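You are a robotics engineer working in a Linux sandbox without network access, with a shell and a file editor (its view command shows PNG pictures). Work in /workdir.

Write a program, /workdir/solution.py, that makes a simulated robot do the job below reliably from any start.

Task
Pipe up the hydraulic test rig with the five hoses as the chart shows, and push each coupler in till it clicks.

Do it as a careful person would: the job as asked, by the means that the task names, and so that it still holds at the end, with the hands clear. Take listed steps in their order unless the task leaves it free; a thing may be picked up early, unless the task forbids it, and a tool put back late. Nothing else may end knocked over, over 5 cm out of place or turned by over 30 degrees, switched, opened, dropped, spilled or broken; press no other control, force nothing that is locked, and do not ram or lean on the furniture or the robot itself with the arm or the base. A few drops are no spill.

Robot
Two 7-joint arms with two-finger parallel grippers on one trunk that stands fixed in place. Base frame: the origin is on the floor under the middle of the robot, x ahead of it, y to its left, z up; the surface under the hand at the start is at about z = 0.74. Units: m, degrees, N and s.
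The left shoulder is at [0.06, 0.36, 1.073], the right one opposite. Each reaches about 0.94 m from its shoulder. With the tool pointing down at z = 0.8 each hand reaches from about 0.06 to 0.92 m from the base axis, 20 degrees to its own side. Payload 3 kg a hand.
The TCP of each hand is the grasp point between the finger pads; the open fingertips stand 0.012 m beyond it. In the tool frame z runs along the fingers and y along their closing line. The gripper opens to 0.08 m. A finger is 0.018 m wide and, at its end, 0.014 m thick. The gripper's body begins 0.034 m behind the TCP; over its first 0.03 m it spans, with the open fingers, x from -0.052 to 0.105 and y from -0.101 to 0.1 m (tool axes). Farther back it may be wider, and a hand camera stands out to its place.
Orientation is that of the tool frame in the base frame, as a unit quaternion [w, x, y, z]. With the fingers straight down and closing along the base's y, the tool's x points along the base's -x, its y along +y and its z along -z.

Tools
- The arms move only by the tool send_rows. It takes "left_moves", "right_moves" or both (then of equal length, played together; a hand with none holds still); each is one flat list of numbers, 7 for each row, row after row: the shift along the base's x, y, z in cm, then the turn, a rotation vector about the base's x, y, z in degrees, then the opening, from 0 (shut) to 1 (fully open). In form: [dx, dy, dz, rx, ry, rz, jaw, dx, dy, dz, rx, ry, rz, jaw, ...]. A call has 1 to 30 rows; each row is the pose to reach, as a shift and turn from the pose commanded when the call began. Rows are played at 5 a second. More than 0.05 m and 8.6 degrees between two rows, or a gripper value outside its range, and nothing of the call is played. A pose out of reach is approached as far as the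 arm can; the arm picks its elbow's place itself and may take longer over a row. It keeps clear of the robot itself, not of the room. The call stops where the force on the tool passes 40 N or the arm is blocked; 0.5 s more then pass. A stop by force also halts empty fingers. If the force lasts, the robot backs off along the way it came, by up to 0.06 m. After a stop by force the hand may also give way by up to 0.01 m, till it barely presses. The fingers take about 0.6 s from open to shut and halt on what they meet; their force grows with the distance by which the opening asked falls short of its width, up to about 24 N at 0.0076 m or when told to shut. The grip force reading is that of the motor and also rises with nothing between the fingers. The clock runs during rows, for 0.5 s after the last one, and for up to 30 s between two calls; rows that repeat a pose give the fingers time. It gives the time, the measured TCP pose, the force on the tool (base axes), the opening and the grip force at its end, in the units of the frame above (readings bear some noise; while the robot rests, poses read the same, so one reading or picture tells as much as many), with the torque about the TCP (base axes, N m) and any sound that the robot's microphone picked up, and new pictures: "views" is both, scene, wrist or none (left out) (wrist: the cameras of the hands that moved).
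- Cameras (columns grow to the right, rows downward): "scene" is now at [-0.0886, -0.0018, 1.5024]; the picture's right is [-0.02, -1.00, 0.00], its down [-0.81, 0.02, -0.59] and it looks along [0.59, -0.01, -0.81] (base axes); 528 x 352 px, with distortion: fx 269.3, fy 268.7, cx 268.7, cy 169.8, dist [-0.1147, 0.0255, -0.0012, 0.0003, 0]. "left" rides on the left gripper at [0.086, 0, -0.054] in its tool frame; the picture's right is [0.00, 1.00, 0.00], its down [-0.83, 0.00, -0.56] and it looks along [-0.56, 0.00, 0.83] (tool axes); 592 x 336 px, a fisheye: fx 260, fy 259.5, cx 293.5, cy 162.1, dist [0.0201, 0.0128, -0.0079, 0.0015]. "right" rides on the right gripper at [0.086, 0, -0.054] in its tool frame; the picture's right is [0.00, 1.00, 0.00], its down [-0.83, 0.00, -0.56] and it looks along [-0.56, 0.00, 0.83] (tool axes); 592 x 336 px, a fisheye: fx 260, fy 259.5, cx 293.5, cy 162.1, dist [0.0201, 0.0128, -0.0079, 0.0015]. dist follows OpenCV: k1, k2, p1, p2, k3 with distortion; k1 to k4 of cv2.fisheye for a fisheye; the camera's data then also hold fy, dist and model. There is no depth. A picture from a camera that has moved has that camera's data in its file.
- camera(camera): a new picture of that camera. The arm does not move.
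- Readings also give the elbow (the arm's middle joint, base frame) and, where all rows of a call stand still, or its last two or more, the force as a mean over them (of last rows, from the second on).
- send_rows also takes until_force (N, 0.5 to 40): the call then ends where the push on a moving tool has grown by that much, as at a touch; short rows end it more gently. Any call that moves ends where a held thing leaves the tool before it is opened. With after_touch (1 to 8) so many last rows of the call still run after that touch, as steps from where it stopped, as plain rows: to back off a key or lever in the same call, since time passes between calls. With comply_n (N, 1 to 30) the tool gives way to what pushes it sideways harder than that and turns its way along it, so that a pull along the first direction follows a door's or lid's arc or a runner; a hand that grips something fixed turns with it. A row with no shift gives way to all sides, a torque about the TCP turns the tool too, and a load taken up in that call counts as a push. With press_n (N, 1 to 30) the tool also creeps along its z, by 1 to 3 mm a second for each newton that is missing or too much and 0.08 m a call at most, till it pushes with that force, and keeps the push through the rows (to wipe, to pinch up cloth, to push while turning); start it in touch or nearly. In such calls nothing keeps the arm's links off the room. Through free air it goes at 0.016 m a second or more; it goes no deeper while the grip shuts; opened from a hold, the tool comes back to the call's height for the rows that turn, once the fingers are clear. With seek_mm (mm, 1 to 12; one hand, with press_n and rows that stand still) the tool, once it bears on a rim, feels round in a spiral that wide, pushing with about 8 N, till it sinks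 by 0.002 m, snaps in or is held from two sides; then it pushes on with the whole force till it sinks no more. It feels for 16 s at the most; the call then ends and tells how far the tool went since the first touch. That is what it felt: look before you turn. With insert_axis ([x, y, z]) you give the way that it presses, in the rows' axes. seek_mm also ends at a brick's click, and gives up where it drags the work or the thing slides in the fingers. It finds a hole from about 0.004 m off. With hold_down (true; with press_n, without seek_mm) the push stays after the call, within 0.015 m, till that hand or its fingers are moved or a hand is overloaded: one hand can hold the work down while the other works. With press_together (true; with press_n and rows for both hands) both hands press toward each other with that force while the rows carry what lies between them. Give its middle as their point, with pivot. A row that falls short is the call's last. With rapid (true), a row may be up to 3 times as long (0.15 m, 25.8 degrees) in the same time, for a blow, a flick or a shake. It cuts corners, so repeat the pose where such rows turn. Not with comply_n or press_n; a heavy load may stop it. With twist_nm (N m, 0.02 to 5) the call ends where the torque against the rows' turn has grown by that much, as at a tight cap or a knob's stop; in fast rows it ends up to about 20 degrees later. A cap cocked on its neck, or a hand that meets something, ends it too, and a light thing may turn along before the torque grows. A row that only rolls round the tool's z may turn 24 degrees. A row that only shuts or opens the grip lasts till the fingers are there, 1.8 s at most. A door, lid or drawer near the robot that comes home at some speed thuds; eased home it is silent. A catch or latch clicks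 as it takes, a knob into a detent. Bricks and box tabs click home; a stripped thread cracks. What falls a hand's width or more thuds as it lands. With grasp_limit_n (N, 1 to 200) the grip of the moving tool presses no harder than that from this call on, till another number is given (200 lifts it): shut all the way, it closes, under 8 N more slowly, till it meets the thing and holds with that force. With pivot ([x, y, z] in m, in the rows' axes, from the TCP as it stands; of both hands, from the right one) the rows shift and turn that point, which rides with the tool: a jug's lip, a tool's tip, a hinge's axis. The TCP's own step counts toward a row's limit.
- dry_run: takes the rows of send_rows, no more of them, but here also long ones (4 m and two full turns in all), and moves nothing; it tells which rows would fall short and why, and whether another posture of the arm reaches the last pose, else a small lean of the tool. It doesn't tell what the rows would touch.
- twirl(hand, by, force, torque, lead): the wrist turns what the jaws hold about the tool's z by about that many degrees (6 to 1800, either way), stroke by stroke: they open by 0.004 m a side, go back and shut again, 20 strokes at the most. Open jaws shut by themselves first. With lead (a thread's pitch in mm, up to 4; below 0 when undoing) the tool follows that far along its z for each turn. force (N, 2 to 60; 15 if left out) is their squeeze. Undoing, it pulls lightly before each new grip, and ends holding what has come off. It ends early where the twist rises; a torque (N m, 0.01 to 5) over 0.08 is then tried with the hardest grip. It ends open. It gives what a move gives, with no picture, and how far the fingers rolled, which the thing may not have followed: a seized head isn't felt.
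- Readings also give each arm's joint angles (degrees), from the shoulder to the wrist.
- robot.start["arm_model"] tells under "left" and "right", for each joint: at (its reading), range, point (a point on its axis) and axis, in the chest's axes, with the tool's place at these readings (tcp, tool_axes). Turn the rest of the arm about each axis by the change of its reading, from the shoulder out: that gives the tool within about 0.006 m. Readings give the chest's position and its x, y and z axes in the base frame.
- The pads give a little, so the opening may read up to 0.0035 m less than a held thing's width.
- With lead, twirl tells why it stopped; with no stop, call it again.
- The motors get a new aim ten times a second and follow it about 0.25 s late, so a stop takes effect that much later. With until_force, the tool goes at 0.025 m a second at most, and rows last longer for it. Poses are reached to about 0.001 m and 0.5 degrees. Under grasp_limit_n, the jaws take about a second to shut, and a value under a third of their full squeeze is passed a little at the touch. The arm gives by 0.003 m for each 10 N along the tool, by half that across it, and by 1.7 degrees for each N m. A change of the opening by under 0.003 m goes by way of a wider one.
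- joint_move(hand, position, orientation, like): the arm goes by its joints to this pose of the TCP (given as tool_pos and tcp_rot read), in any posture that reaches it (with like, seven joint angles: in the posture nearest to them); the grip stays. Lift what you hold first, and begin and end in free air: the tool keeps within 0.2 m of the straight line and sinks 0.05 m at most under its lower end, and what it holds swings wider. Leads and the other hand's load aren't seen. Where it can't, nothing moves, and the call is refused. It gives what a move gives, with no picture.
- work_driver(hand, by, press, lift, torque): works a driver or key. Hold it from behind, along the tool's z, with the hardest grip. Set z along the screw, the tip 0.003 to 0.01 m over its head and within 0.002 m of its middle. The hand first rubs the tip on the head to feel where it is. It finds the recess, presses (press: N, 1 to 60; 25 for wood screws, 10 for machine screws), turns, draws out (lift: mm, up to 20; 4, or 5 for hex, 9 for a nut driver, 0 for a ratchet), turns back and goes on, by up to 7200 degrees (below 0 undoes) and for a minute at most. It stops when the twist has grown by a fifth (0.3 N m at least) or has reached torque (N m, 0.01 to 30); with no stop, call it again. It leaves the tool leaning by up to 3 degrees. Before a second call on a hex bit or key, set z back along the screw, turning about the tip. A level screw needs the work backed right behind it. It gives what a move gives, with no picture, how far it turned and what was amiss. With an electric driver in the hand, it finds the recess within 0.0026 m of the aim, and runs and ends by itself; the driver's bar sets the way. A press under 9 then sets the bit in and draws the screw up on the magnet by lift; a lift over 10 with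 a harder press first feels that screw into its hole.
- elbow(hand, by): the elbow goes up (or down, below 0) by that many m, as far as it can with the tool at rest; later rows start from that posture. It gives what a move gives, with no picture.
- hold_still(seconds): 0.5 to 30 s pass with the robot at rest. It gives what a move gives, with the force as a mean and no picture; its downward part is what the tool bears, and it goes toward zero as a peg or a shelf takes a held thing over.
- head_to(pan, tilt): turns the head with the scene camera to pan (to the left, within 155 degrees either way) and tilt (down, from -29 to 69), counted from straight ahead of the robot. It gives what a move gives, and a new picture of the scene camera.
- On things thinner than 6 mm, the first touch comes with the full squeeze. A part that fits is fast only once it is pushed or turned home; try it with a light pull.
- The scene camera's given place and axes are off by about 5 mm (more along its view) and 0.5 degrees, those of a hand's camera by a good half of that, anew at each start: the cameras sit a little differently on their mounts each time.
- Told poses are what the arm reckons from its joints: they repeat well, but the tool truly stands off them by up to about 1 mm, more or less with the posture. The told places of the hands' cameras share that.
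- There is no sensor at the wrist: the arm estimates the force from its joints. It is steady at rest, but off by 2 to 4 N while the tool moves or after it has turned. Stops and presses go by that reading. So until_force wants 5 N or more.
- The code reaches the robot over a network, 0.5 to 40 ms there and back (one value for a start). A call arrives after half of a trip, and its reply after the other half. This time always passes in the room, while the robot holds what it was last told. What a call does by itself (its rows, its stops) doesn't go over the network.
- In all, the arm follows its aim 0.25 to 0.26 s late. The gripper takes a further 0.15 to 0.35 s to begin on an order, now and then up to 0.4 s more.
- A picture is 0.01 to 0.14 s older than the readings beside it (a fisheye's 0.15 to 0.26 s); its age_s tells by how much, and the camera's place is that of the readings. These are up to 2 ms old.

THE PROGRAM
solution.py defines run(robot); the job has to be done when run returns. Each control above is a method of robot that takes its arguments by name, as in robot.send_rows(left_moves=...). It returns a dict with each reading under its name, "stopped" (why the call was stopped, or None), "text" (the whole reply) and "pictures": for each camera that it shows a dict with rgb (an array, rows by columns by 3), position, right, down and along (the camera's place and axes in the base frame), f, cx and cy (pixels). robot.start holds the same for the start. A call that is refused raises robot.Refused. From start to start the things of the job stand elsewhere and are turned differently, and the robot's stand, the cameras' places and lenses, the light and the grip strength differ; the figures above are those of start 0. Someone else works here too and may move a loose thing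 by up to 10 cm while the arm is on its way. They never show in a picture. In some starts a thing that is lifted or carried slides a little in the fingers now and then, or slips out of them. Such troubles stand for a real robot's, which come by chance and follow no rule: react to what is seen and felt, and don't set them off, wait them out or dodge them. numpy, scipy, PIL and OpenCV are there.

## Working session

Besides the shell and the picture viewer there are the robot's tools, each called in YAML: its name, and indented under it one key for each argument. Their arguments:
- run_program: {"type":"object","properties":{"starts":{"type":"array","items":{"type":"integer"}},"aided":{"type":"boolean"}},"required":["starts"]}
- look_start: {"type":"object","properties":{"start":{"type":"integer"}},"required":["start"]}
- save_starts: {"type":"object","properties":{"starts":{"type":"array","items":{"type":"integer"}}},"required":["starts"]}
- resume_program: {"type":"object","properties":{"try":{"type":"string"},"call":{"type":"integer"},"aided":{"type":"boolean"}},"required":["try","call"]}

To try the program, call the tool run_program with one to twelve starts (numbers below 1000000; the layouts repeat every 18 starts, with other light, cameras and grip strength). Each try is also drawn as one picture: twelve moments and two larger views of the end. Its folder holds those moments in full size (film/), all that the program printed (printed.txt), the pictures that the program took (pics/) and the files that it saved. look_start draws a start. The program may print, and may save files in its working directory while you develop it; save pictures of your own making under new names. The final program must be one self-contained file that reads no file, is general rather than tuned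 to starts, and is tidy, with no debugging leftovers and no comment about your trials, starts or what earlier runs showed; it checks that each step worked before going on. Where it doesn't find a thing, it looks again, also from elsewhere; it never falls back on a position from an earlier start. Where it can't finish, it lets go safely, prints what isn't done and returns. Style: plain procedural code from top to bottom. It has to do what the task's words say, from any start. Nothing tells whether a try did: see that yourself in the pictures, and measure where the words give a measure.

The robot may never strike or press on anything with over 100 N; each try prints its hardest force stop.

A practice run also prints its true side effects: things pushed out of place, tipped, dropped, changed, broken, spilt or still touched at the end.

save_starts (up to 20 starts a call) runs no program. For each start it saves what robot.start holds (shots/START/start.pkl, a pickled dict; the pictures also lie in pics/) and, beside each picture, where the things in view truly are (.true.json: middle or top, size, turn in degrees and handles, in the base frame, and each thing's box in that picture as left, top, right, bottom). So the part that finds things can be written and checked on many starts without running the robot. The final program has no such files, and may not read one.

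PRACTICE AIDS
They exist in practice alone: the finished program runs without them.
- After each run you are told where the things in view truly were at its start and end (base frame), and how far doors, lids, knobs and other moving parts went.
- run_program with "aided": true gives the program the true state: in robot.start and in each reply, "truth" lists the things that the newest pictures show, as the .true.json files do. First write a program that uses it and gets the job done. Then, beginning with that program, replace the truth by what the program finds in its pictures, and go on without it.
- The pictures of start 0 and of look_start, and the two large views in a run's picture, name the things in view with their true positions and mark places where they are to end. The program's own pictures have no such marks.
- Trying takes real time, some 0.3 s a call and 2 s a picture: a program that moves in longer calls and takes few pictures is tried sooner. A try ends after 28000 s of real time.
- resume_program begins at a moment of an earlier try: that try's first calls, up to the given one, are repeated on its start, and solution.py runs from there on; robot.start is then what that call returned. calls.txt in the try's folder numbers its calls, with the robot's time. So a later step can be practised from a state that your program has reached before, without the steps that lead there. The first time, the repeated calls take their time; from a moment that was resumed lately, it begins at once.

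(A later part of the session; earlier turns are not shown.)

run_program:
  starts: [0,1,5,3,7,8]
  aided: true

```text
start 0: the program ran to its end; ended at 519 s after 274 calls; force stops 0; side effects: none; picture: runs/019_start0/film.png
truly, at the start (base frame, m): blue hose middle [0.301, 0.231, 0.744]; blue hose coupler middle [0.307, 0.381, 0.746], turned 51.0 degrees; blue hose coupler middle [0.295, 0.081, 0.746], turned 55.0 degrees; red hose middle [0.456, 0.225, 0.749]; red hose coupler middle [0.451, 0.366, 0.746], turned 53.0 degrees; red hose coupler middle [0.465, 0.086, 0.746], turned -51.0 degrees; yellow hose middle [0.413, -0.227, 0.744]; yellow hose coupler middle [0.378, -0.086, 0.746], turned 74.0 degrees; yellow hose coupler middle [0.447, -0.368, 0.746], turned 65.0 degrees; green hose middle [0.483, 0.307, 0.744]; green hose coupler middle [0.511, 0.459, 0.746], turned 35.0 degrees; green hose coupler middle [0.454, 0.155, 0.746], turned -17.0 degrees; black hose middle [0.302, -0.221, 0.744]; black hose coupler middle [0.332, -0.044, 0.746], turned 52.0 degrees; black hose coupler middle [0.271, -0.398, 0.746], turned 86.0 degrees; hose chart middle [0.761, 0.026, 0.873], turned -96.0 degrees
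truly, at the end (base frame, m): blue hose middle [0.429, 0.208, 0.782]; blue hose coupler middle [0.5, 0.13, 0.79], turned 81.0 degrees; blue hose coupler middle [0.5, 0.295, 0.79], turned 53.0 degrees; red hose middle [0.431, 0.155, 0.781]; red hose coupler middle [0.5, 0.093, 0.79], turned 89.0 degrees; red hose coupler middle [0.501, 0.225, 0.79], turned 97.0 degrees; yellow hose middle [0.432, -0.028, 0.783]; yellow hose coupler middle [0.501, 0.056, 0.791], turned -154.0 degrees; yellow hose coupler middle [0.501, -0.095, 0.79], turned -91.0 degrees; green hose middle [0.432, -0.078, 0.781]; green hose coupler middle [0.501, 0.019, 0.79], turned 92.0 degrees; green hose coupler middle [0.501, -0.165, 0.79], turned 88.0 degrees; black hose middle [0.434, -0.148, 0.777]; black hose coupler middle [0.501, -0.27, 0.79], turned 97.0 degrees; black hose coupler middle [0.501, -0.018, 0.79], turned 90.0 degrees; hose chart middle [0.761, 0.026, 0.873], turned -96.0 degrees
All ten couplers are in.

start 1: the program ran to its end; ended at 595 s after 327 calls; force stops 0; side effects: none; picture: runs/019_start1/film.png
truly, at the start (base frame, m): blue hose middle [0.415, 0.152, 0.744]; blue hose coupler middle [0.438, 0.3, 0.746], turned 44.0 degrees; blue hose coupler middle [0.393, 0.004, 0.746], turned 49.0 degrees; red hose middle [0.616, 0.316, 0.747]; red hose coupler middle [0.675, 0.444, 0.746], turned 5.0 degrees; red hose coupler middle [0.577, 0.182, 0.746], turned 119.0 degrees; yellow hose middle [0.509, -0.212, 0.745]; yellow hose coupler middle [0.431, -0.093, 0.746], turned 18.0 degrees; yellow hose coupler middle [0.556, -0.349, 0.746], turned 169.0 degrees; green hose middle [0.538, 0.246, 0.744]; green hose coupler middle [0.53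, 0.4, 0.746], turned 51.0 degrees; green hose coupler middle [0.546, 0.091, 0.746], turned 89.0 degrees; black hose middle [0.493, -0.168, 0.744]; black hose coupler middle [0.503, 0.011, 0.746], turned 67.0 degrees; black hose coupler middle [0.48, -0.348, 0.746], turned 82.0 degrees
truly, at the end (base frame, m): blue hose middle [0.53, 0.208, 0.778]; blue hose coupler middle [0.6, 0.13, 0.79], turned 86.0 degrees; blue hose coupler middle [0.6, 0.295, 0.79], turned 97.0 degrees; red hose middle [0.53, 0.159, 0.787]; red hose coupler middle [0.6, 0.225, 0.789], turned 91.0 degrees; red hose coupler middle [0.601, 0.093, 0.79], turned 90.0 degrees; yellow hose middle [0.531, -0.026, 0.782]; yellow hose coupler middle [0.601, -0.095, 0.79], turned 90.0 degrees; yellow hose coupler middle [0.601, 0.056, 0.79], turned 91.0 degrees; green hose middle [0.53, -0.074, 0.784]; green hose coupler middle [0.6, -0.165, 0.79], turned 90.0 degrees; green hose coupler middle [0.6, 0.019, 0.79], turned 90.0 degrees; black hose middle [0.533, -0.147, 0.776]; black hose coupler middle [0.6, -0.018, 0.79], turned -89.0 degrees; black hose coupler middle [0.6, -0.27, 0.79], turned -89.0 degrees
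All ten couplers are in.

start 5: the program ran to its end; ended at 545 s after 290 calls; force stops 0; side effects: none; picture: runs/019_start5/film.png
truly, at the start (base frame, m): blue hose middle [0.406, 0.181, 0.744]; blue hose coupler middle [0.406, 0.331, 0.746], turned 53.0 degrees; blue hose coupler middle [0.406, 0.031, 0.746], turned 57.0 degrees; red hose middle [0.547, 0.216, 0.744]; red hose coupler middle [0.515, 0.353, 0.746], turned 104.0 degrees; red hose coupler middle [0.578, 0.078, 0.746], turned 116.0 degrees; yellow hose middle [0.566, -0.157, 0.744]; yellow hose coupler middle [0.557, -0.013, 0.746], turned 64.0 degrees; yellow hose coupler middle [0.575, -0.302, 0.746], turned 55.0 degrees; green hose middle [0.547, 0.201, 0.745]; green hose coupler middle [0.587, 0.349, 0.746], turned 151.0 degrees; green hose coupler middle [0.485, 0.059, 0.746], turned -22.0 degrees; black hose middle [0.456, -0.288, 0.744]; black hose coupler middle [0.43, -0.11, 0.746], turned 70.0 degrees; black hose coupler middle [0.482, -0.466, 0.746], turned 104.0 degrees; hose chart middle [0.887, -0.105, 0.873], turned -80.0 degrees
truly, at the end (base frame, m): blue hose middle [0.53, 0.157, 0.777]; blue hose coupler middle [0.601, 0.08, 0.79], turned 89.0 degrees; blue hose coupler middle [0.6, 0.245, 0.79], turned 126.0 degrees; red hose middle [0.53, 0.103, 0.779]; red hose coupler middle [0.6, 0.175, 0.79], turned 92.0 degrees; red hose coupler middle [0.6, 0.043, 0.79], turned 142.0 degrees; yellow hose middle [0.531, -0.077, 0.78]; yellow hose coupler middle [0.6, -0.145, 0.79], turned -178.0 degrees; yellow hose coupler middle [0.6, 0.006, 0.79], turned -88.0 degrees; green hose middle [0.53, -0.127, 0.787]; green hose coupler middle [0.6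, -0.215, 0.79], turned 92.0 degrees; green hose coupler middle [0.6, -0.031, 0.79], turned 90.0 degrees; black hose middle [0.533, -0.196, 0.779]; black hose coupler middle [0.6, -0.068, 0.79], turned -91.0 degrees; black hose coupler middle [0.6, -0.32, 0.79], turned -91.0 degrees; hose chart middle [0.887, -0.105, 0.873], turned -80.0 degrees
All ten couplers are in.

start 3: the program ran to its end; ended at 541 s after 311 calls; force stops 0; side effects: none; picture: runs/019_start3/film.png
truly, at the start (base frame, m): blue hose middle [0.556, 0.169, 0.744]; blue hose coupler middle [0.533, 0.318, 0.746], turned 67.0 degrees; blue hose coupler middle [0.581, 0.021, 0.746], turned 61.0 degrees; red hose middle [0.661, 0.253, 0.744]; red hose coupler middle [0.643, 0.392, 0.746], turned 51.0 degrees; red hose coupler middle [0.679, 0.114, 0.746], turned 64.0 degrees; yellow hose middle [0.533, -0.043, 0.744]; yellow hose coupler middle [0.516, 0.101, 0.746], turned 67.0 degrees; yellow hose coupler middle [0.551, -0.187, 0.746], turned 59.0 degrees; green hose middle [0.56, 0.265, 0.744]; green hose coupler middle [0.523, 0.416, 0.746], turned 65.0 degrees; green hose coupler middle [0.596, 0.114, 0.746], turned 94.0 degrees; black hose middle [0.571, -0.227, 0.744]; black hose coupler middle [0.578, -0.047, 0.746], turned 63.0 degrees; black hose coupler middle [0.564, -0.407, 0.746], turned 94.0 degrees
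truly, at the end (base frame, m): blue hose middle [0.63, 0.258, 0.778]; blue hose coupler middle [0.701, 0.345, 0.789], turned 85.0 degrees; blue hose coupler middle [0.7, 0.18, 0.79], turned -145.0 degrees; red hose middle [0.632, 0.2, 0.779]; red hose coupler middle [0.701, 0.143, 0.79], turned 82.0 degrees; red hose coupler middle [0.7, 0.275, 0.79], turned -42.0 degrees; yellow hose middle [0.636, 0.019, 0.781]; yellow hose coupler middle [0.701, -0.045, 0.79], turned 89.0 degrees; yellow hose coupler middle [0.701, 0.106, 0.791], turned 90.0 degrees; green hose middle [0.63, -0.023, 0.778]; green hose coupler middle [0.701, -0.115, 0.79], turned -90.0 degrees; green hose coupler middle [0.701, 0.069, 0.79], turned 151.0 degrees; black hose middle [0.633, -0.095, 0.777]; black hose coupler middle [0.7, -0.22, 0.79], turned 91.0 degrees; black hose coupler middle [0.7, 0.032, 0.79], turned 61.0 degrees; hose chart middle [0.989, 0.006, 0.873], turned -80.0 degrees
All ten couplers are in.

start 7: the program ran to its end; ended at 526 s after 301 calls; force stops 0; side effects: none; picture: runs/019_start7/film.png
truly, at the start (base frame, m): blue hose middle [0.418, 0.336, 0.744]; blue hose coupler middle [0.401, 0.485, 0.746], turned 60.0 degrees; blue hose coupler middle [0.436, 0.187, 0.746], turned 64.0 degrees; red hose middle [0.545, 0.254, 0.744]; red hose coupler middle [0.539, 0.394, 0.746], turned 45.0 degrees; red hose coupler middle [0.55, 0.114, 0.746], turned 58.0 degrees; yellow hose middle [0.535, -0.163, 0.744]; yellow hose coupler middle [0.574, -0.023, 0.746], turned 120.0 degrees; yellow hose coupler middle [0.496, -0.302, 0.747], turned 40.0 degrees; green hose middle [0.489, 0.174, 0.744]; green hose coupler middle [0.495, 0.329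, 0.746], turned 46.0 degrees; green hose coupler middle [0.484, 0.02, 0.746], turned 84.0 degrees; black hose middle [0.462, -0.22, 0.743]; black hose coupler middle [0.399, -0.051, 0.746], turned 92.0 degrees; black hose coupler middle [0.525, -0.389, 0.747], turned 115.0 degrees; hose chart middle [0.86, 0.016, 0.873], turned -92.0 degrees
truly, at the end (base frame, m): blue hose middle [0.53, 0.257, 0.78]; blue hose coupler middle [0.6, 0.18, 0.79], turned 130.0 degrees; blue hose coupler middle [0.6, 0.345, 0.79], turned 89.0 degrees; red hose middle [0.531, 0.203, 0.777]; red hose coupler middle [0.6, 0.275, 0.789], turned -86.0 degrees; red hose coupler middle [0.601, 0.143, 0.79], turned -88.0 degrees; yellow hose middle [0.53, 0.024, 0.786]; yellow hose coupler middle [0.6, 0.106, 0.79], turned -90.0 degrees; yellow hose coupler middle [0.599, -0.045, 0.79], turned -88.0 degrees; green hose middle [0.533, -0.029, 0.775]; green hose coupler middle [0.6, 0.069, 0.79], turned -86.0 degrees; green hose coupler middle [0.6, -0.115, 0.79], turned 81.0 degrees; black hose middle [0.533, -0.097, 0.776]; black hose coupler middle [0.6, 0.032, 0.79], turned -89.0 degrees; black hose coupler middle [0.6, -0.22, 0.79], turned -90.0 degrees; hose chart middle [0.86, 0.016, 0.873], turned -92.0 degrees
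All ten couplers are in.

start 8: the program ran to its end; ended at 466 s after 255 calls; force stops 0; side effects: none; picture: runs/019_start8/film.png
truly, at the start (base frame, m): blue hose middle [0.362, 0.321, 0.744]; blue hose coupler middle [0.361, 0.471, 0.746], turned 53.0 degrees; blue hose coupler middle [0.363, 0.172, 0.746], turned 58.0 degrees; red hose middle [0.501, 0.283, 0.744]; red hose coupler middle [0.504, 0.423, 0.746], turned -41.0 degrees; red hose coupler middle [0.496, 0.143, 0.746], turned 45.0 degrees; yellow hose middle [0.479, -0.176, 0.744]; yellow hose coupler middle [0.475, -0.031, 0.746], turned 62.0 degrees; yellow hose coupler middle [0.483, -0.321, 0.746], turned 53.0 degrees; green hose middle [0.507, 0.383, 0.744]; green hose coupler middle [0.502, 0.538, 0.746], turned 65.0 degrees; green hose coupler middle [0.513, 0.229, 0.747], turned -84.0 degrees; black hose middle [0.37, -0.072, 0.744]; black hose coupler middle [0.347, 0.107, 0.746], turned 69.0 degrees; black hose coupler middle [0.393, -0.251, 0.746], turned 103.0 degrees; hose chart middle [0.821, -0.03, 0.873], turned -86.0 degrees
truly, at the end (base frame, m): blue hose middle [0.48, 0.258, 0.78]; blue hose coupler middle [0.55, 0.18, 0.79], turned -61.0 degrees; blue hose coupler middle [0.551, 0.345, 0.79], turned 24.0 degrees; red hose middle [0.482, 0.205, 0.776]; red hose coupler middle [0.55, 0.143, 0.79], turned 90.0 degrees; red hose coupler middle [0.55, 0.275, 0.79], turned -90.0 degrees; yellow hose middle [0.481, 0.022, 0.783]; yellow hose coupler middle [0.55, 0.106, 0.79], turned -90.0 degrees; yellow hose coupler middle [0.55, -0.045, 0.79], turned 46.0 degrees; green hose middle [0.472, -0.038, 0.759]; green hose coupler middle [0.551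, -0.115, 0.79], turned -93.0 degrees; green hose coupler middle [0.491, 0.102, 0.746], turned -124.0 degrees; black hose middle [0.483, -0.096, 0.776]; black hose coupler middle [0.55, -0.219, 0.79], turned 88.0 degrees; black hose coupler middle [0.55, 0.032, 0.79], turned 91.0 degrees; hose chart middle [0.821, -0.03, 0.873], turned -86.0 degrees
Not connected: B
```

```bash
cd /workdir && ls && ls tries 2>/dev/null | tail -20; wc -l src/*; cat dev/sm.sh
```

```text
__pycache__
build.sh
dev
pics
runs
shots
solution.py
src
start0
tmp
tools_mont.py
v.py
vp.py
   76 src/00_head.py
  116 src/10_geometry.py
  141 src/20_rig.py
  175 src/30_hoses.py
   94 src/35_coupler.py
  219 src/40_arms.py
  289 src/50_plans.py
  273 src/60_steps.py
 1383 total
#!/bin/bash
# summary of runs
for d in "$@"; do echo "== $d"; grep -E "PLAN|FAILED|GAVE|CRASH|Error|RESULT|40 N \(the readings are from after the stop\); the commanded pose is now the measured one$|NOTE" runs/$d/log.txt | grep -v ' \. ' | sed -E 's/\[ *(-?[0-9.]+) +(-?[0-9.]+) *\]/(\1,\2)/2g; s/PLAN //; s/array//; s/far \(1\.,0\.\) //; s/ hand was stopped: stopped in row/ stop/; s/\(the readings.*//; s/0\././g' | cut -c1-130; done
```

```bash
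cd /workdir && cat src/00_head.py src/10_geometry.py src/20_rig.py
```

```text
"""Pipes up the hydraulic test rig: reads the chart, then plugs in both couplers of each hose."""

import itertools

import cv2
import numpy as np
from scipy import ndimage
from scipy.optimize import least_squares
from scipy.spatial import cKDTree
from scipy.spatial.transform import Rotation as Rot

X, Y, Z = np.eye(3)
TABLE_Z = 0.74
HANDS = ("left", "right")
COLOURS = ("blue", "red", "yellow", "green", "black")

# The rig in its own frame: the origin lies on the table under the valve's middle port, x runs
# into the port face and y to the left. A part is x from, to, y from, to, z from, to, and a colour.
RIG_PARTS = [
    ((-0.003, 0.118, -0.370, 0.290, 0.000, 0.006), (45, 47, 52)),      # base plate
    ((0.000, 0.072, 0.205, 0.275, 0.000, 0.098), (170, 172, 178)),     # tank
    ((0.024, 0.046, 0.229, 0.251, 0.098, 0.107), (50, 52, 58)),        # its cap
    ((0.000, 0.050, 0.147, 0.193, 0.000, 0.078), (170, 130, 35)),      # pump
    ((0.050, 0.108, 0.153, 0.187, 0.000, 0.068), (130, 30, 30)),       # its motor
    ((0.000, 0.060, -0.095, 0.095, 0.000, 0.078), (165, 166, 172)),    # valve
    ((0.022, 0.038, -0.026, -0.011, 0.078, 0.090), (170, 135, 50)),    # its two levers
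    ((0.022, 0.038, -0.082, -0.066, 0.078, 0.090), (170, 135, 50)),
    ((0.000, 0.060, -0.169, -0.133, 0.000, 0.078), (80, 86, 98)),      # boom ram's two feet
    ((0.000, 0.060, -0.239, -0.203, 0.000, 0.078), (80, 86, 98)),
    ((0.015, 0.040, -0.246, -0.126, 0.078, 0.102), (205, 160, 40)),    # its barrel
    ((0.018, 0.038, -0.300, -0.246, 0.082, 0.099), (110, 115, 125)),   # its rod
    ((0.000, 0.060, -0.346, -0.306, 0.000, 0.078), (80, 86, 98)),      # tipper's foot
    ((0.012, 0.040, -0.340, -0.312, 0.078, 0.130), (50, 50, 55)),      # its barrel
    ((0.016, 0.036, -0.336, -0.316, 0.130, 0.158), (150, 150, 155)),   # its rod
]
RIG_BOXES = np.array([part[0] for part in RIG_PARTS])
PORT_NAMES = ("TANK", "PUMP", "T", "P", "A", "B", "C", "UP", "DOWN", "TIP")
PORTS = np.array([[0.0, y, 0.049] for y in
                  (0.239, 0.169, 0.074, 0.037, 0.0, -0.037, -0.074, -0.151, -0.221, -0.326)])

# The bench that the rig is bolted to, and the room behind it where the chart and cartons stand, in the rig's frame.
BENCH_FRONT, BENCH_LEFT, BENCH_RIGHT = -0.265, 0.550, -0.630
MAP_X, MAP_Y = np.arange(-0.28, 0.12, 0.001), np.arange(BENCH_RIGHT, BENCH_LEFT, 0.001)
LOOPS_X, LOOPS_Y, LOOPS_Z = np.arange(-0.16, -0.023, 0.001), np.arange(-0.39, 0.30, 0.001), 0.044
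BACK_BOXES = np.array([(0.12, 0.50, -0.42, 0.29, 0.0, 0.27), (0.24, 0.50, BENCH_RIGHT, BENCH_LEFT, 0.0, 0.15)])

# The hand in the tool frame: body, front box, camera, its bracket and the wrist.
HAND_BOXES = np.array([(-0.019, 0.019, -0.102, 0.102, -0.105, -0.035), (-0.052, -0.019, -0.017, 0.017, -0.082, -0.043),
                       (0.077, 0.106, -0.013, 0.013, -0.080, -0.049), (0.019, 0.090, -0.005, 0.005, -0.100, -0.068),
                       (-0.045, 0.045, -0.085, 0.085, -0.160, -0.105)])
FINGERTIP = 0.012
CAMERA_P = np.array([0.0863, 0.0, -0.0537])
CAMERA_R = np.array([[0.0, -0.82741, -0.5616], [1.0, 0.0, 0.0], [0.0, -0.5616, 0.82741]])

# The grip: the tool's tilt, the TCP behind the sleeve's middle and over the bench, and the opening.
TILT, GRIP_BACK, GRIP_Z, GAPE = 10.0, 0.005, 0.0140, 0.025
OVER = 0.115

# The hoses: their colours as shares of the bench's, and their lengths from sleeve to sleeve.
SHARES = np.array([(0.33, 0.52, 0.95), (1.12, 0.33, 0.31), (1.27, 1.06, 0.23), (0.34, 0.77, 0.42)])
LENGTHS = dict(blue=0.31, red=0.29, yellow=0.30, green=0.32, black=0.37)
# How far behind a coupler that is held level its stiff hose hangs down.
HANG = 0.11

# A coupler along its axis, from the middle of its six-sided sleeve, and that axis over the bench.
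TIP_END, SLEEVE_END, FERRULE_END = 0.020, 0.010, -0.0195
TIP_RADIUS, SLEEVE_RADIUS, FERRULE_RADIUS = 0.0025, 0.0075, 0.0038
AXIS_Z = 0.0065
# Seen from behind, its rounded edges make it seem to droop by so many degrees.
ROUNDED_EDGES = 2.2

world = {}


class Failed(Exception):
    """A step did not work."""


# ---------------------------------------------------------------- geometry and cameras

def unit(v):
    v = np.asarray(v, float)
    return v / (np.linalg.norm(v, axis=-1, keepdims=True) + 1e-12)


def norm(v):
    return np.linalg.norm(v, axis=-1)


def wrap(deg):
    return (deg + 180.0) % 360.0 - 180.0


def turn(axis, deg):
    return Rot.from_rotvec(unit(axis) * np.radians(deg)).as_matrix()


def heading(yaw):
    return np.array([np.cos(np.radians(yaw)), np.sin(np.radians(yaw)), 0.0])


def yaw_of(v):
    return float(np.degrees(np.arctan2(v[1], v[0])))


def at_height(p, z):
    return np.array([p[0], p[1], z])


def tool_axes(yaw, tilt=0.0, roll=0.0):
    """Fingers down, the hand camera looking along yaw; tilt swings the fingertips ahead."""
    return turn(Z, yaw) @ turn(X, roll) @ turn(Y, -tilt) @ np.diag([-1.0, 1.0, -1.0])


def as_view(pic):
    u, _, vt = np.linalg.svd(np.array([pic["right"], pic["down"], pic["along"]], float).T)
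    return dict(rgb=np.asarray(pic["rgb"], np.float32), p=np.array(pic["position"], float), R=u @ vt,
                f=np.array([pic["f"], pic.get("fy", pic["f"])]), c=np.array([pic["cx"], pic["cy"]]),
                k=np.array(pic.get("dist", np.zeros(5)), float), fisheye=pic.get("model") == "fisheye")


def remounted(view, mount):
    """The view with its camera shifted and turned by mount, in the camera's own axes."""
    return dict(view, p=view["p"] + view["R"] @ mount[:3], R=view["R"] @ Rot.from_rotvec(mount[3:6]).as_matrix())


def project(view, points):
    q = (np.asarray(points, float) - view["p"]) @ view["R"]
    k = view["k"]
    if view["fisheye"]:
        r = np.hypot(q[..., 0], q[..., 1]) + 1e-12
        t = np.minimum(np.arctan2(r, q[..., 2]), 1.6)
        u = t * t
        s = t * (1 + u * (k[0] + u * (k[1] + u * (k[2] + u * k[3])))) / r
        x, y = q[..., 0] * s, q[..., 1] * s
    else:
        depth = np.maximum(q[..., 2], 1e-3)
        a, b = q[..., 0] / depth, q[..., 1] / depth
        r = a * a + b * b
        g = 1 + r * (k[0] + r * (k[1] + r * k[4]))
        x = a * g + 2 * k[2] * a * b + k[3] * (r + 2 * a * a)
        y = b * g + k[2] * (r + 2 * b * b) + 2 * k[3] * a * b
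    return np.stack([x, y], -1) * view["f"] + view["c"]


def rays(view, pixels):
    pixels = np.asarray(pixels, float)
    lens = np.array([[view["f"][0], 0, view["c"][0]], [0, view["f"][1], view["c"][1]], [0, 0, 1]])
    undo = cv2.fisheye.undistortPoints if view["fisheye"] else cv2.undistortPoints
    flat = undo(pixels.reshape(-1, 1, 2), lens, view["k"]).reshape(-1, 2)
    return (unit(np.c_[flat, np.ones(len(flat))]) @ view["R"].T).reshape(pixels.shape[:-1] + (3,))


def in_picture(view, pixels, margin=2):
    rows, cols = view["rgb"].shape[:2]
    inside = ((pixels[..., 0] > margin) & (pixels[..., 0] < cols - 1 - margin)
              & (pixels[..., 1] > margin) & (pixels[..., 1] < rows - 1 - margin))
    if view["fisheye"]:
        inside = inside & (norm(pixels - view["c"]) < 0.49 * cols - margin)
    return inside


def sample(image, pixels, how=cv2.INTER_LINEAR):
    """The image's values at a two-dimensional array of pixel positions."""
    pixels = np.clip(pixels, -1e4, 1e4).astype(np.float32)
    return cv2.remap(image, pixels[..., 0], pixels[..., 1], how, borderMode=cv2.BORDER_REPLICATE)


def rays_hit_boxes(start, end, boxes, grow=0.0):
    """Whether the segments from start to end pass through any of the axis-parallel boxes."""
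    way = end - start
    way = np.where(np.abs(way) < 1e-9, 1e-9, way)
    hit = np.zeros(way.shape[:-1], bool)
    for box in boxes:
        a, b = (box[0::2] - grow - start) / way, (box[1::2] + grow - start) / way
        enter, leave = np.minimum(a, b).max(-1), np.maximum(a, b).min(-1)
        hit |= (enter < leave) & (leave > 0) & (enter < 1)
    return hit


def gap_to_boxes(points, boxes):
    """Distance of each point to the nearest axis-parallel box, below zero inside one."""
    out = np.maximum(boxes[:, 0::2] - points[..., None, :], points[..., None, :] - boxes[:, 1::2])
    return (norm(np.maximum(out, 0)) + np.minimum(out.max(-1), 0)).min(-1)


def from_rig(points):
    return world["rig_p"] + np.asarray(points, float) @ turn(Z, world["rig_yaw"]).T


def to_rig(points):
    return (np.asarray(points, float) - world["rig_p"]) @ turn(Z, world["rig_yaw"])


# ---------------------------------------------------------------- finding the rig and the table

def colour_features(rgb):
    r, g, b = rgb[..., 0], rgb[..., 1], rgb[..., 2]
    return np.stack([(r + g + b) / 3, (r + g) / 2 - b, r - g], -1)


def find_rig(view, near=None):
    """Slides the rig's model over the table; gives its best place, yaw and correlation."""
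    points, colours = [], []
    for (x0, x1, y0, y1, z0, z1), colour in RIG_PARTS + [((-0.03, 0.13, -0.41, 0.33, -0.001, 0.0), (185,) * 3)]:
        xs, ys, zs = [lo + (hi - lo) * (np.arange(n) + 0.5) / n for lo, hi in ((x0, x1), (y0, y1), (z0, z1))
                      for n in [max(1, round((hi - lo) / 0.012))]]
        faces = [(x, y, z1 + 1e-4) for x in xs for y in ys] + [(x0 - 1e-4, y, z) for y in ys for z in zs]
        points += faces
        colours += [colour] * len(faces)
    points, colours = np.array(points), colour_features(np.array(colours, float))

    def best_of(poses, eye, stride, blur):
        seen = np.flatnonzero(~rays_hit_boxes(points, eye, RIG_BOXES))[::stride]
        model = colours[seen] - colours[seen].mean(0)
        image = colour_features(cv2.GaussianBlur(view["rgb"], (0, 0), blur))
        scores = []
        for part in np.array_split(poses, len(poses) // 1500 + 1):
            spin = Rot.from_euler("z", part[:, 2], degrees=True).as_matrix()
            placed = points[seen] @ spin.transpose(0, 2, 1) + np.c_[part[:, :2], np.full(len(part), TABLE_Z)][:, None]
            got = sample(image, project(view, placed))
            got -= got.mean(1, keepdims=True)
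            scores.append((got * model).sum((1, 2)) / np.sqrt((got ** 2 + 20).sum((1, 2)) * (model ** 2).sum()))
        scores = np.concatenate(scores)
        return poses[scores.argmax()], scores.max()

    pose = near
    if near is None:
        grid = itertools.product(np.arange(0.36, 0.9, 0.02), np.arange(-0.35, 0.45, 0.02), np.arange(-30, 31, 5.0))
        pose, _ = best_of(np.array(list(grid)), np.array([-0.65, 0.0, 0.76]), 5, 2.0)
    for size in (1.0, 0.3, 0.1):
        steps = np.array(list(itertools.product(range(-3, 4), repeat=3))) * [0.006, 0.006, 1.5]
        eye = (view["p"] - at_height(pose, TABLE_Z)) @ turn(Z, pose[2])
        pose, score = best_of(pose + size * steps, eye, 1, 0.7)
    return at_height(pose, TABLE_Z), float(pose[2]), float(score)


def soft_disc(radius, edge, blur):
    return 0.5 - 0.5 * np.tanh((radius - edge) / blur)


def find_ring(view, guess, reach):
    """Where the middle of the brass ring near guess meets the port face, or None."""
    ahead, side = heading(world["rig_yaw"]), heading(world["rig_yaw"] + 90)
    sight = guess - view["p"]
    if unit(sight) @ ahead < 0.55 or not in_picture(view, project(view, guess), 20):
        return None
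    blur = 0.9 * norm(sight) / view["f"][0]
    steps = 0.0004 * np.arange(-int(reach / 0.0004) - 17, int(reach / 0.0004) + 18)
    patch = sample(view["rgb"], project(view, guess + steps[None, :, None] * side + steps[:, None, None] * Z))
    warmth = (patch[..., 0] - patch[..., 2]) / (patch[..., 0] + patch[..., 2] + 20)
    radius = 0.0004 * np.hypot(*np.mgrid[-17:18, -17:18])
    match = cv2.matchTemplate(warmth, np.float32(1 - soft_disc(radius, 0.0042, blur)), cv2.TM_CCOEFF_NORMED,
                              mask=np.float32(radius < 0.0068))
    match = np.nan_to_num(match, posinf=0)
    row, col = np.unravel_index(match.argmax(), match.shape)
    if match.max() < 0.75:
        return None
    middle = guess + steps[col + 17] * side + steps[row + 17] * Z

    half = int(0.014 / blur) + 1
    pixels = np.mgrid[-half:half + 1, -half:half + 1].reshape(2, -1).T + project(view, middle).astype(int)
    pixels = pixels[in_picture(view, pixels, 0)]
    lines = rays(view, pixels)
    offsets = view["p"] - middle + lines * ((middle - view["p"]) @ ahead / (lines @ ahead))[:, None]
    keep = norm(offsets) < 0.010
    flat, colours = 1000 * offsets[keep] @ np.c_[side, Z], view["rgb"][pixels[keep, 1], pixels[keep, 0]]

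    def misfit(q):
        r = norm(flat - q[:2])
        discs = np.stack([np.ones_like(r)] + [soft_disc(r, edge * q[2], 1000 * blur * q[3])
                                              for edge in (3.2, 4.3, 7.4)], 1)
        return (colours - discs @ np.linalg.lstsq(discs, colours, rcond=None)[0]).ravel()

    fit = least_squares(misfit, [0.01, 0.01, 1, 1], loss="soft_l1", f_scale=6,
                        bounds=([-2, -2, 0.85, 0.4], [2, 2, 1.15, 2.5]), max_nfev=15)
    if norm(fit.x[:2]) > 1.2 or np.median(np.abs(fit.fun)) > 9:
        return None
    return middle + (fit.x[0] * side + fit.x[1] * Z) / 1000


def fit_ports(views):
    """Sets the rig's place from the rings in these views; gives how many of them agree."""
    seen = []
    for view in views:
        for port in PORTS:
            ring = find_ring(view, from_rig(port), 0.010)
            if ring is not None:
                seen.append((view, port, project(view, ring)))
    if len(seen) < 4:
        return 0
    before = np.r_[world["rig_p"], world["rig_yaw"]]

    def misfit(q):
        return np.concatenate([project(view, q[:3] + turn(Z, q[3]) @ port) - pixel for view, port, pixel in seen])

    fit = least_squares(misfit, before, loss="cauchy", x_scale=[0.001, 0.001, 0.001, 0.2])
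    agree = int((norm(fit.fun.reshape(-1, 2)) < 2.5).sum())
    if agree >= 4:
        world.update(rig_p=fit.x[:3], rig_yaw=float(fit.x[3]))
    dbg('ports', fit.x.round(4), [(round(s[1][1], 3), *e.round(1).tolist()) for s, e in zip(seen, fit.fun.reshape(-1, 2))])
    return agree


def find_mount(view, width):
    """How a hand camera really sits, from the outlines of the two finger pads; None if unclear."""
    view = dict(view, p=CAMERA_P, R=CAMERA_R)
    outline = [((0.0088, 0.0015, 0.0104), (0.0088, 0.0070, 0.0104), Z),
               ((0.0088, 0.0096, -0.0015), (0.0088, 0.0096, 0.0084), Y),
               ((0.0068, 0.0087, -0.0045), (-0.0068, 0.0087, -0.0045), Y),
               ((-0.0088, 0.0010, -0.0045), (-0.0088, 0.0060, -0.0045), -Z)]
    points = np.array([(np.linspace(a, b, 8) + Y * width / 2) * [1, s, 1] for s in (1, -1) for a, b, _ in outline])
    outward = np.array([[out * [1, s, 1]] for s in (1, -1) for _, _, out in outline])
    pixels = project(view, points)
    normals = unit(np.gradient(pixels, axis=1))[..., ::-1] * [-1, 1]
    normals *= np.sign(((project(view, points + 0.001 * outward) - pixels) * normals).sum(-1, keepdims=True))
    points, normals = points.reshape(-1, 3), normals.reshape(-1, 2)
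    grey = cv2.GaussianBlur(view["rgb"].mean(-1), (0, 0), 0.8)
    across = np.arange(-0.009, 0.0091, 0.0006)
    shifts = np.array(list(itertools.product(across, across, np.arange(-0.015, 0.0151, 0.0015))))
    pixels = project(view, points - (shifts @ CAMERA_R.T)[:, None])
    best = np.clip(sample(grey, pixels + 2.5 * normals) - sample(grey, pixels - 2.5 * normals), -20, 60).mean(1).argmax()
    lines = pixels[best][:, None] + np.arange(-3, 3.01, 0.1)[:, None] * normals[:, None]
    rise = sample(grey, lines + normals[:, None], cv2.INTER_CUBIC) - sample(grey, lines - normals[:, None], cv2.INTER_CUBIC)
    edges, clear = lines[np.arange(len(lines)), rise.argmax(1)], rise.max(1) > 12

    def misfit(mount):
        off = ((project(remounted(view, mount), points) - edges) * normals).sum(1)[clear]
        return np.r_[off / 0.5, mount / [0.002, 0.002, 0.004, 0.004, 0.004, 0.004]]

    fit = least_squares(misfit, np.r_[shifts[best], 0, 0, 0], loss="soft_l1", x_scale=0.001)
    dbg('mount', (fit.x * 1e3).round(2), (np.abs(fit.fun[:-6]) < 1.2).sum())
    return fit.x if (np.abs(fit.fun[:-6]) < 1.2).sum() >= 44 else None
```

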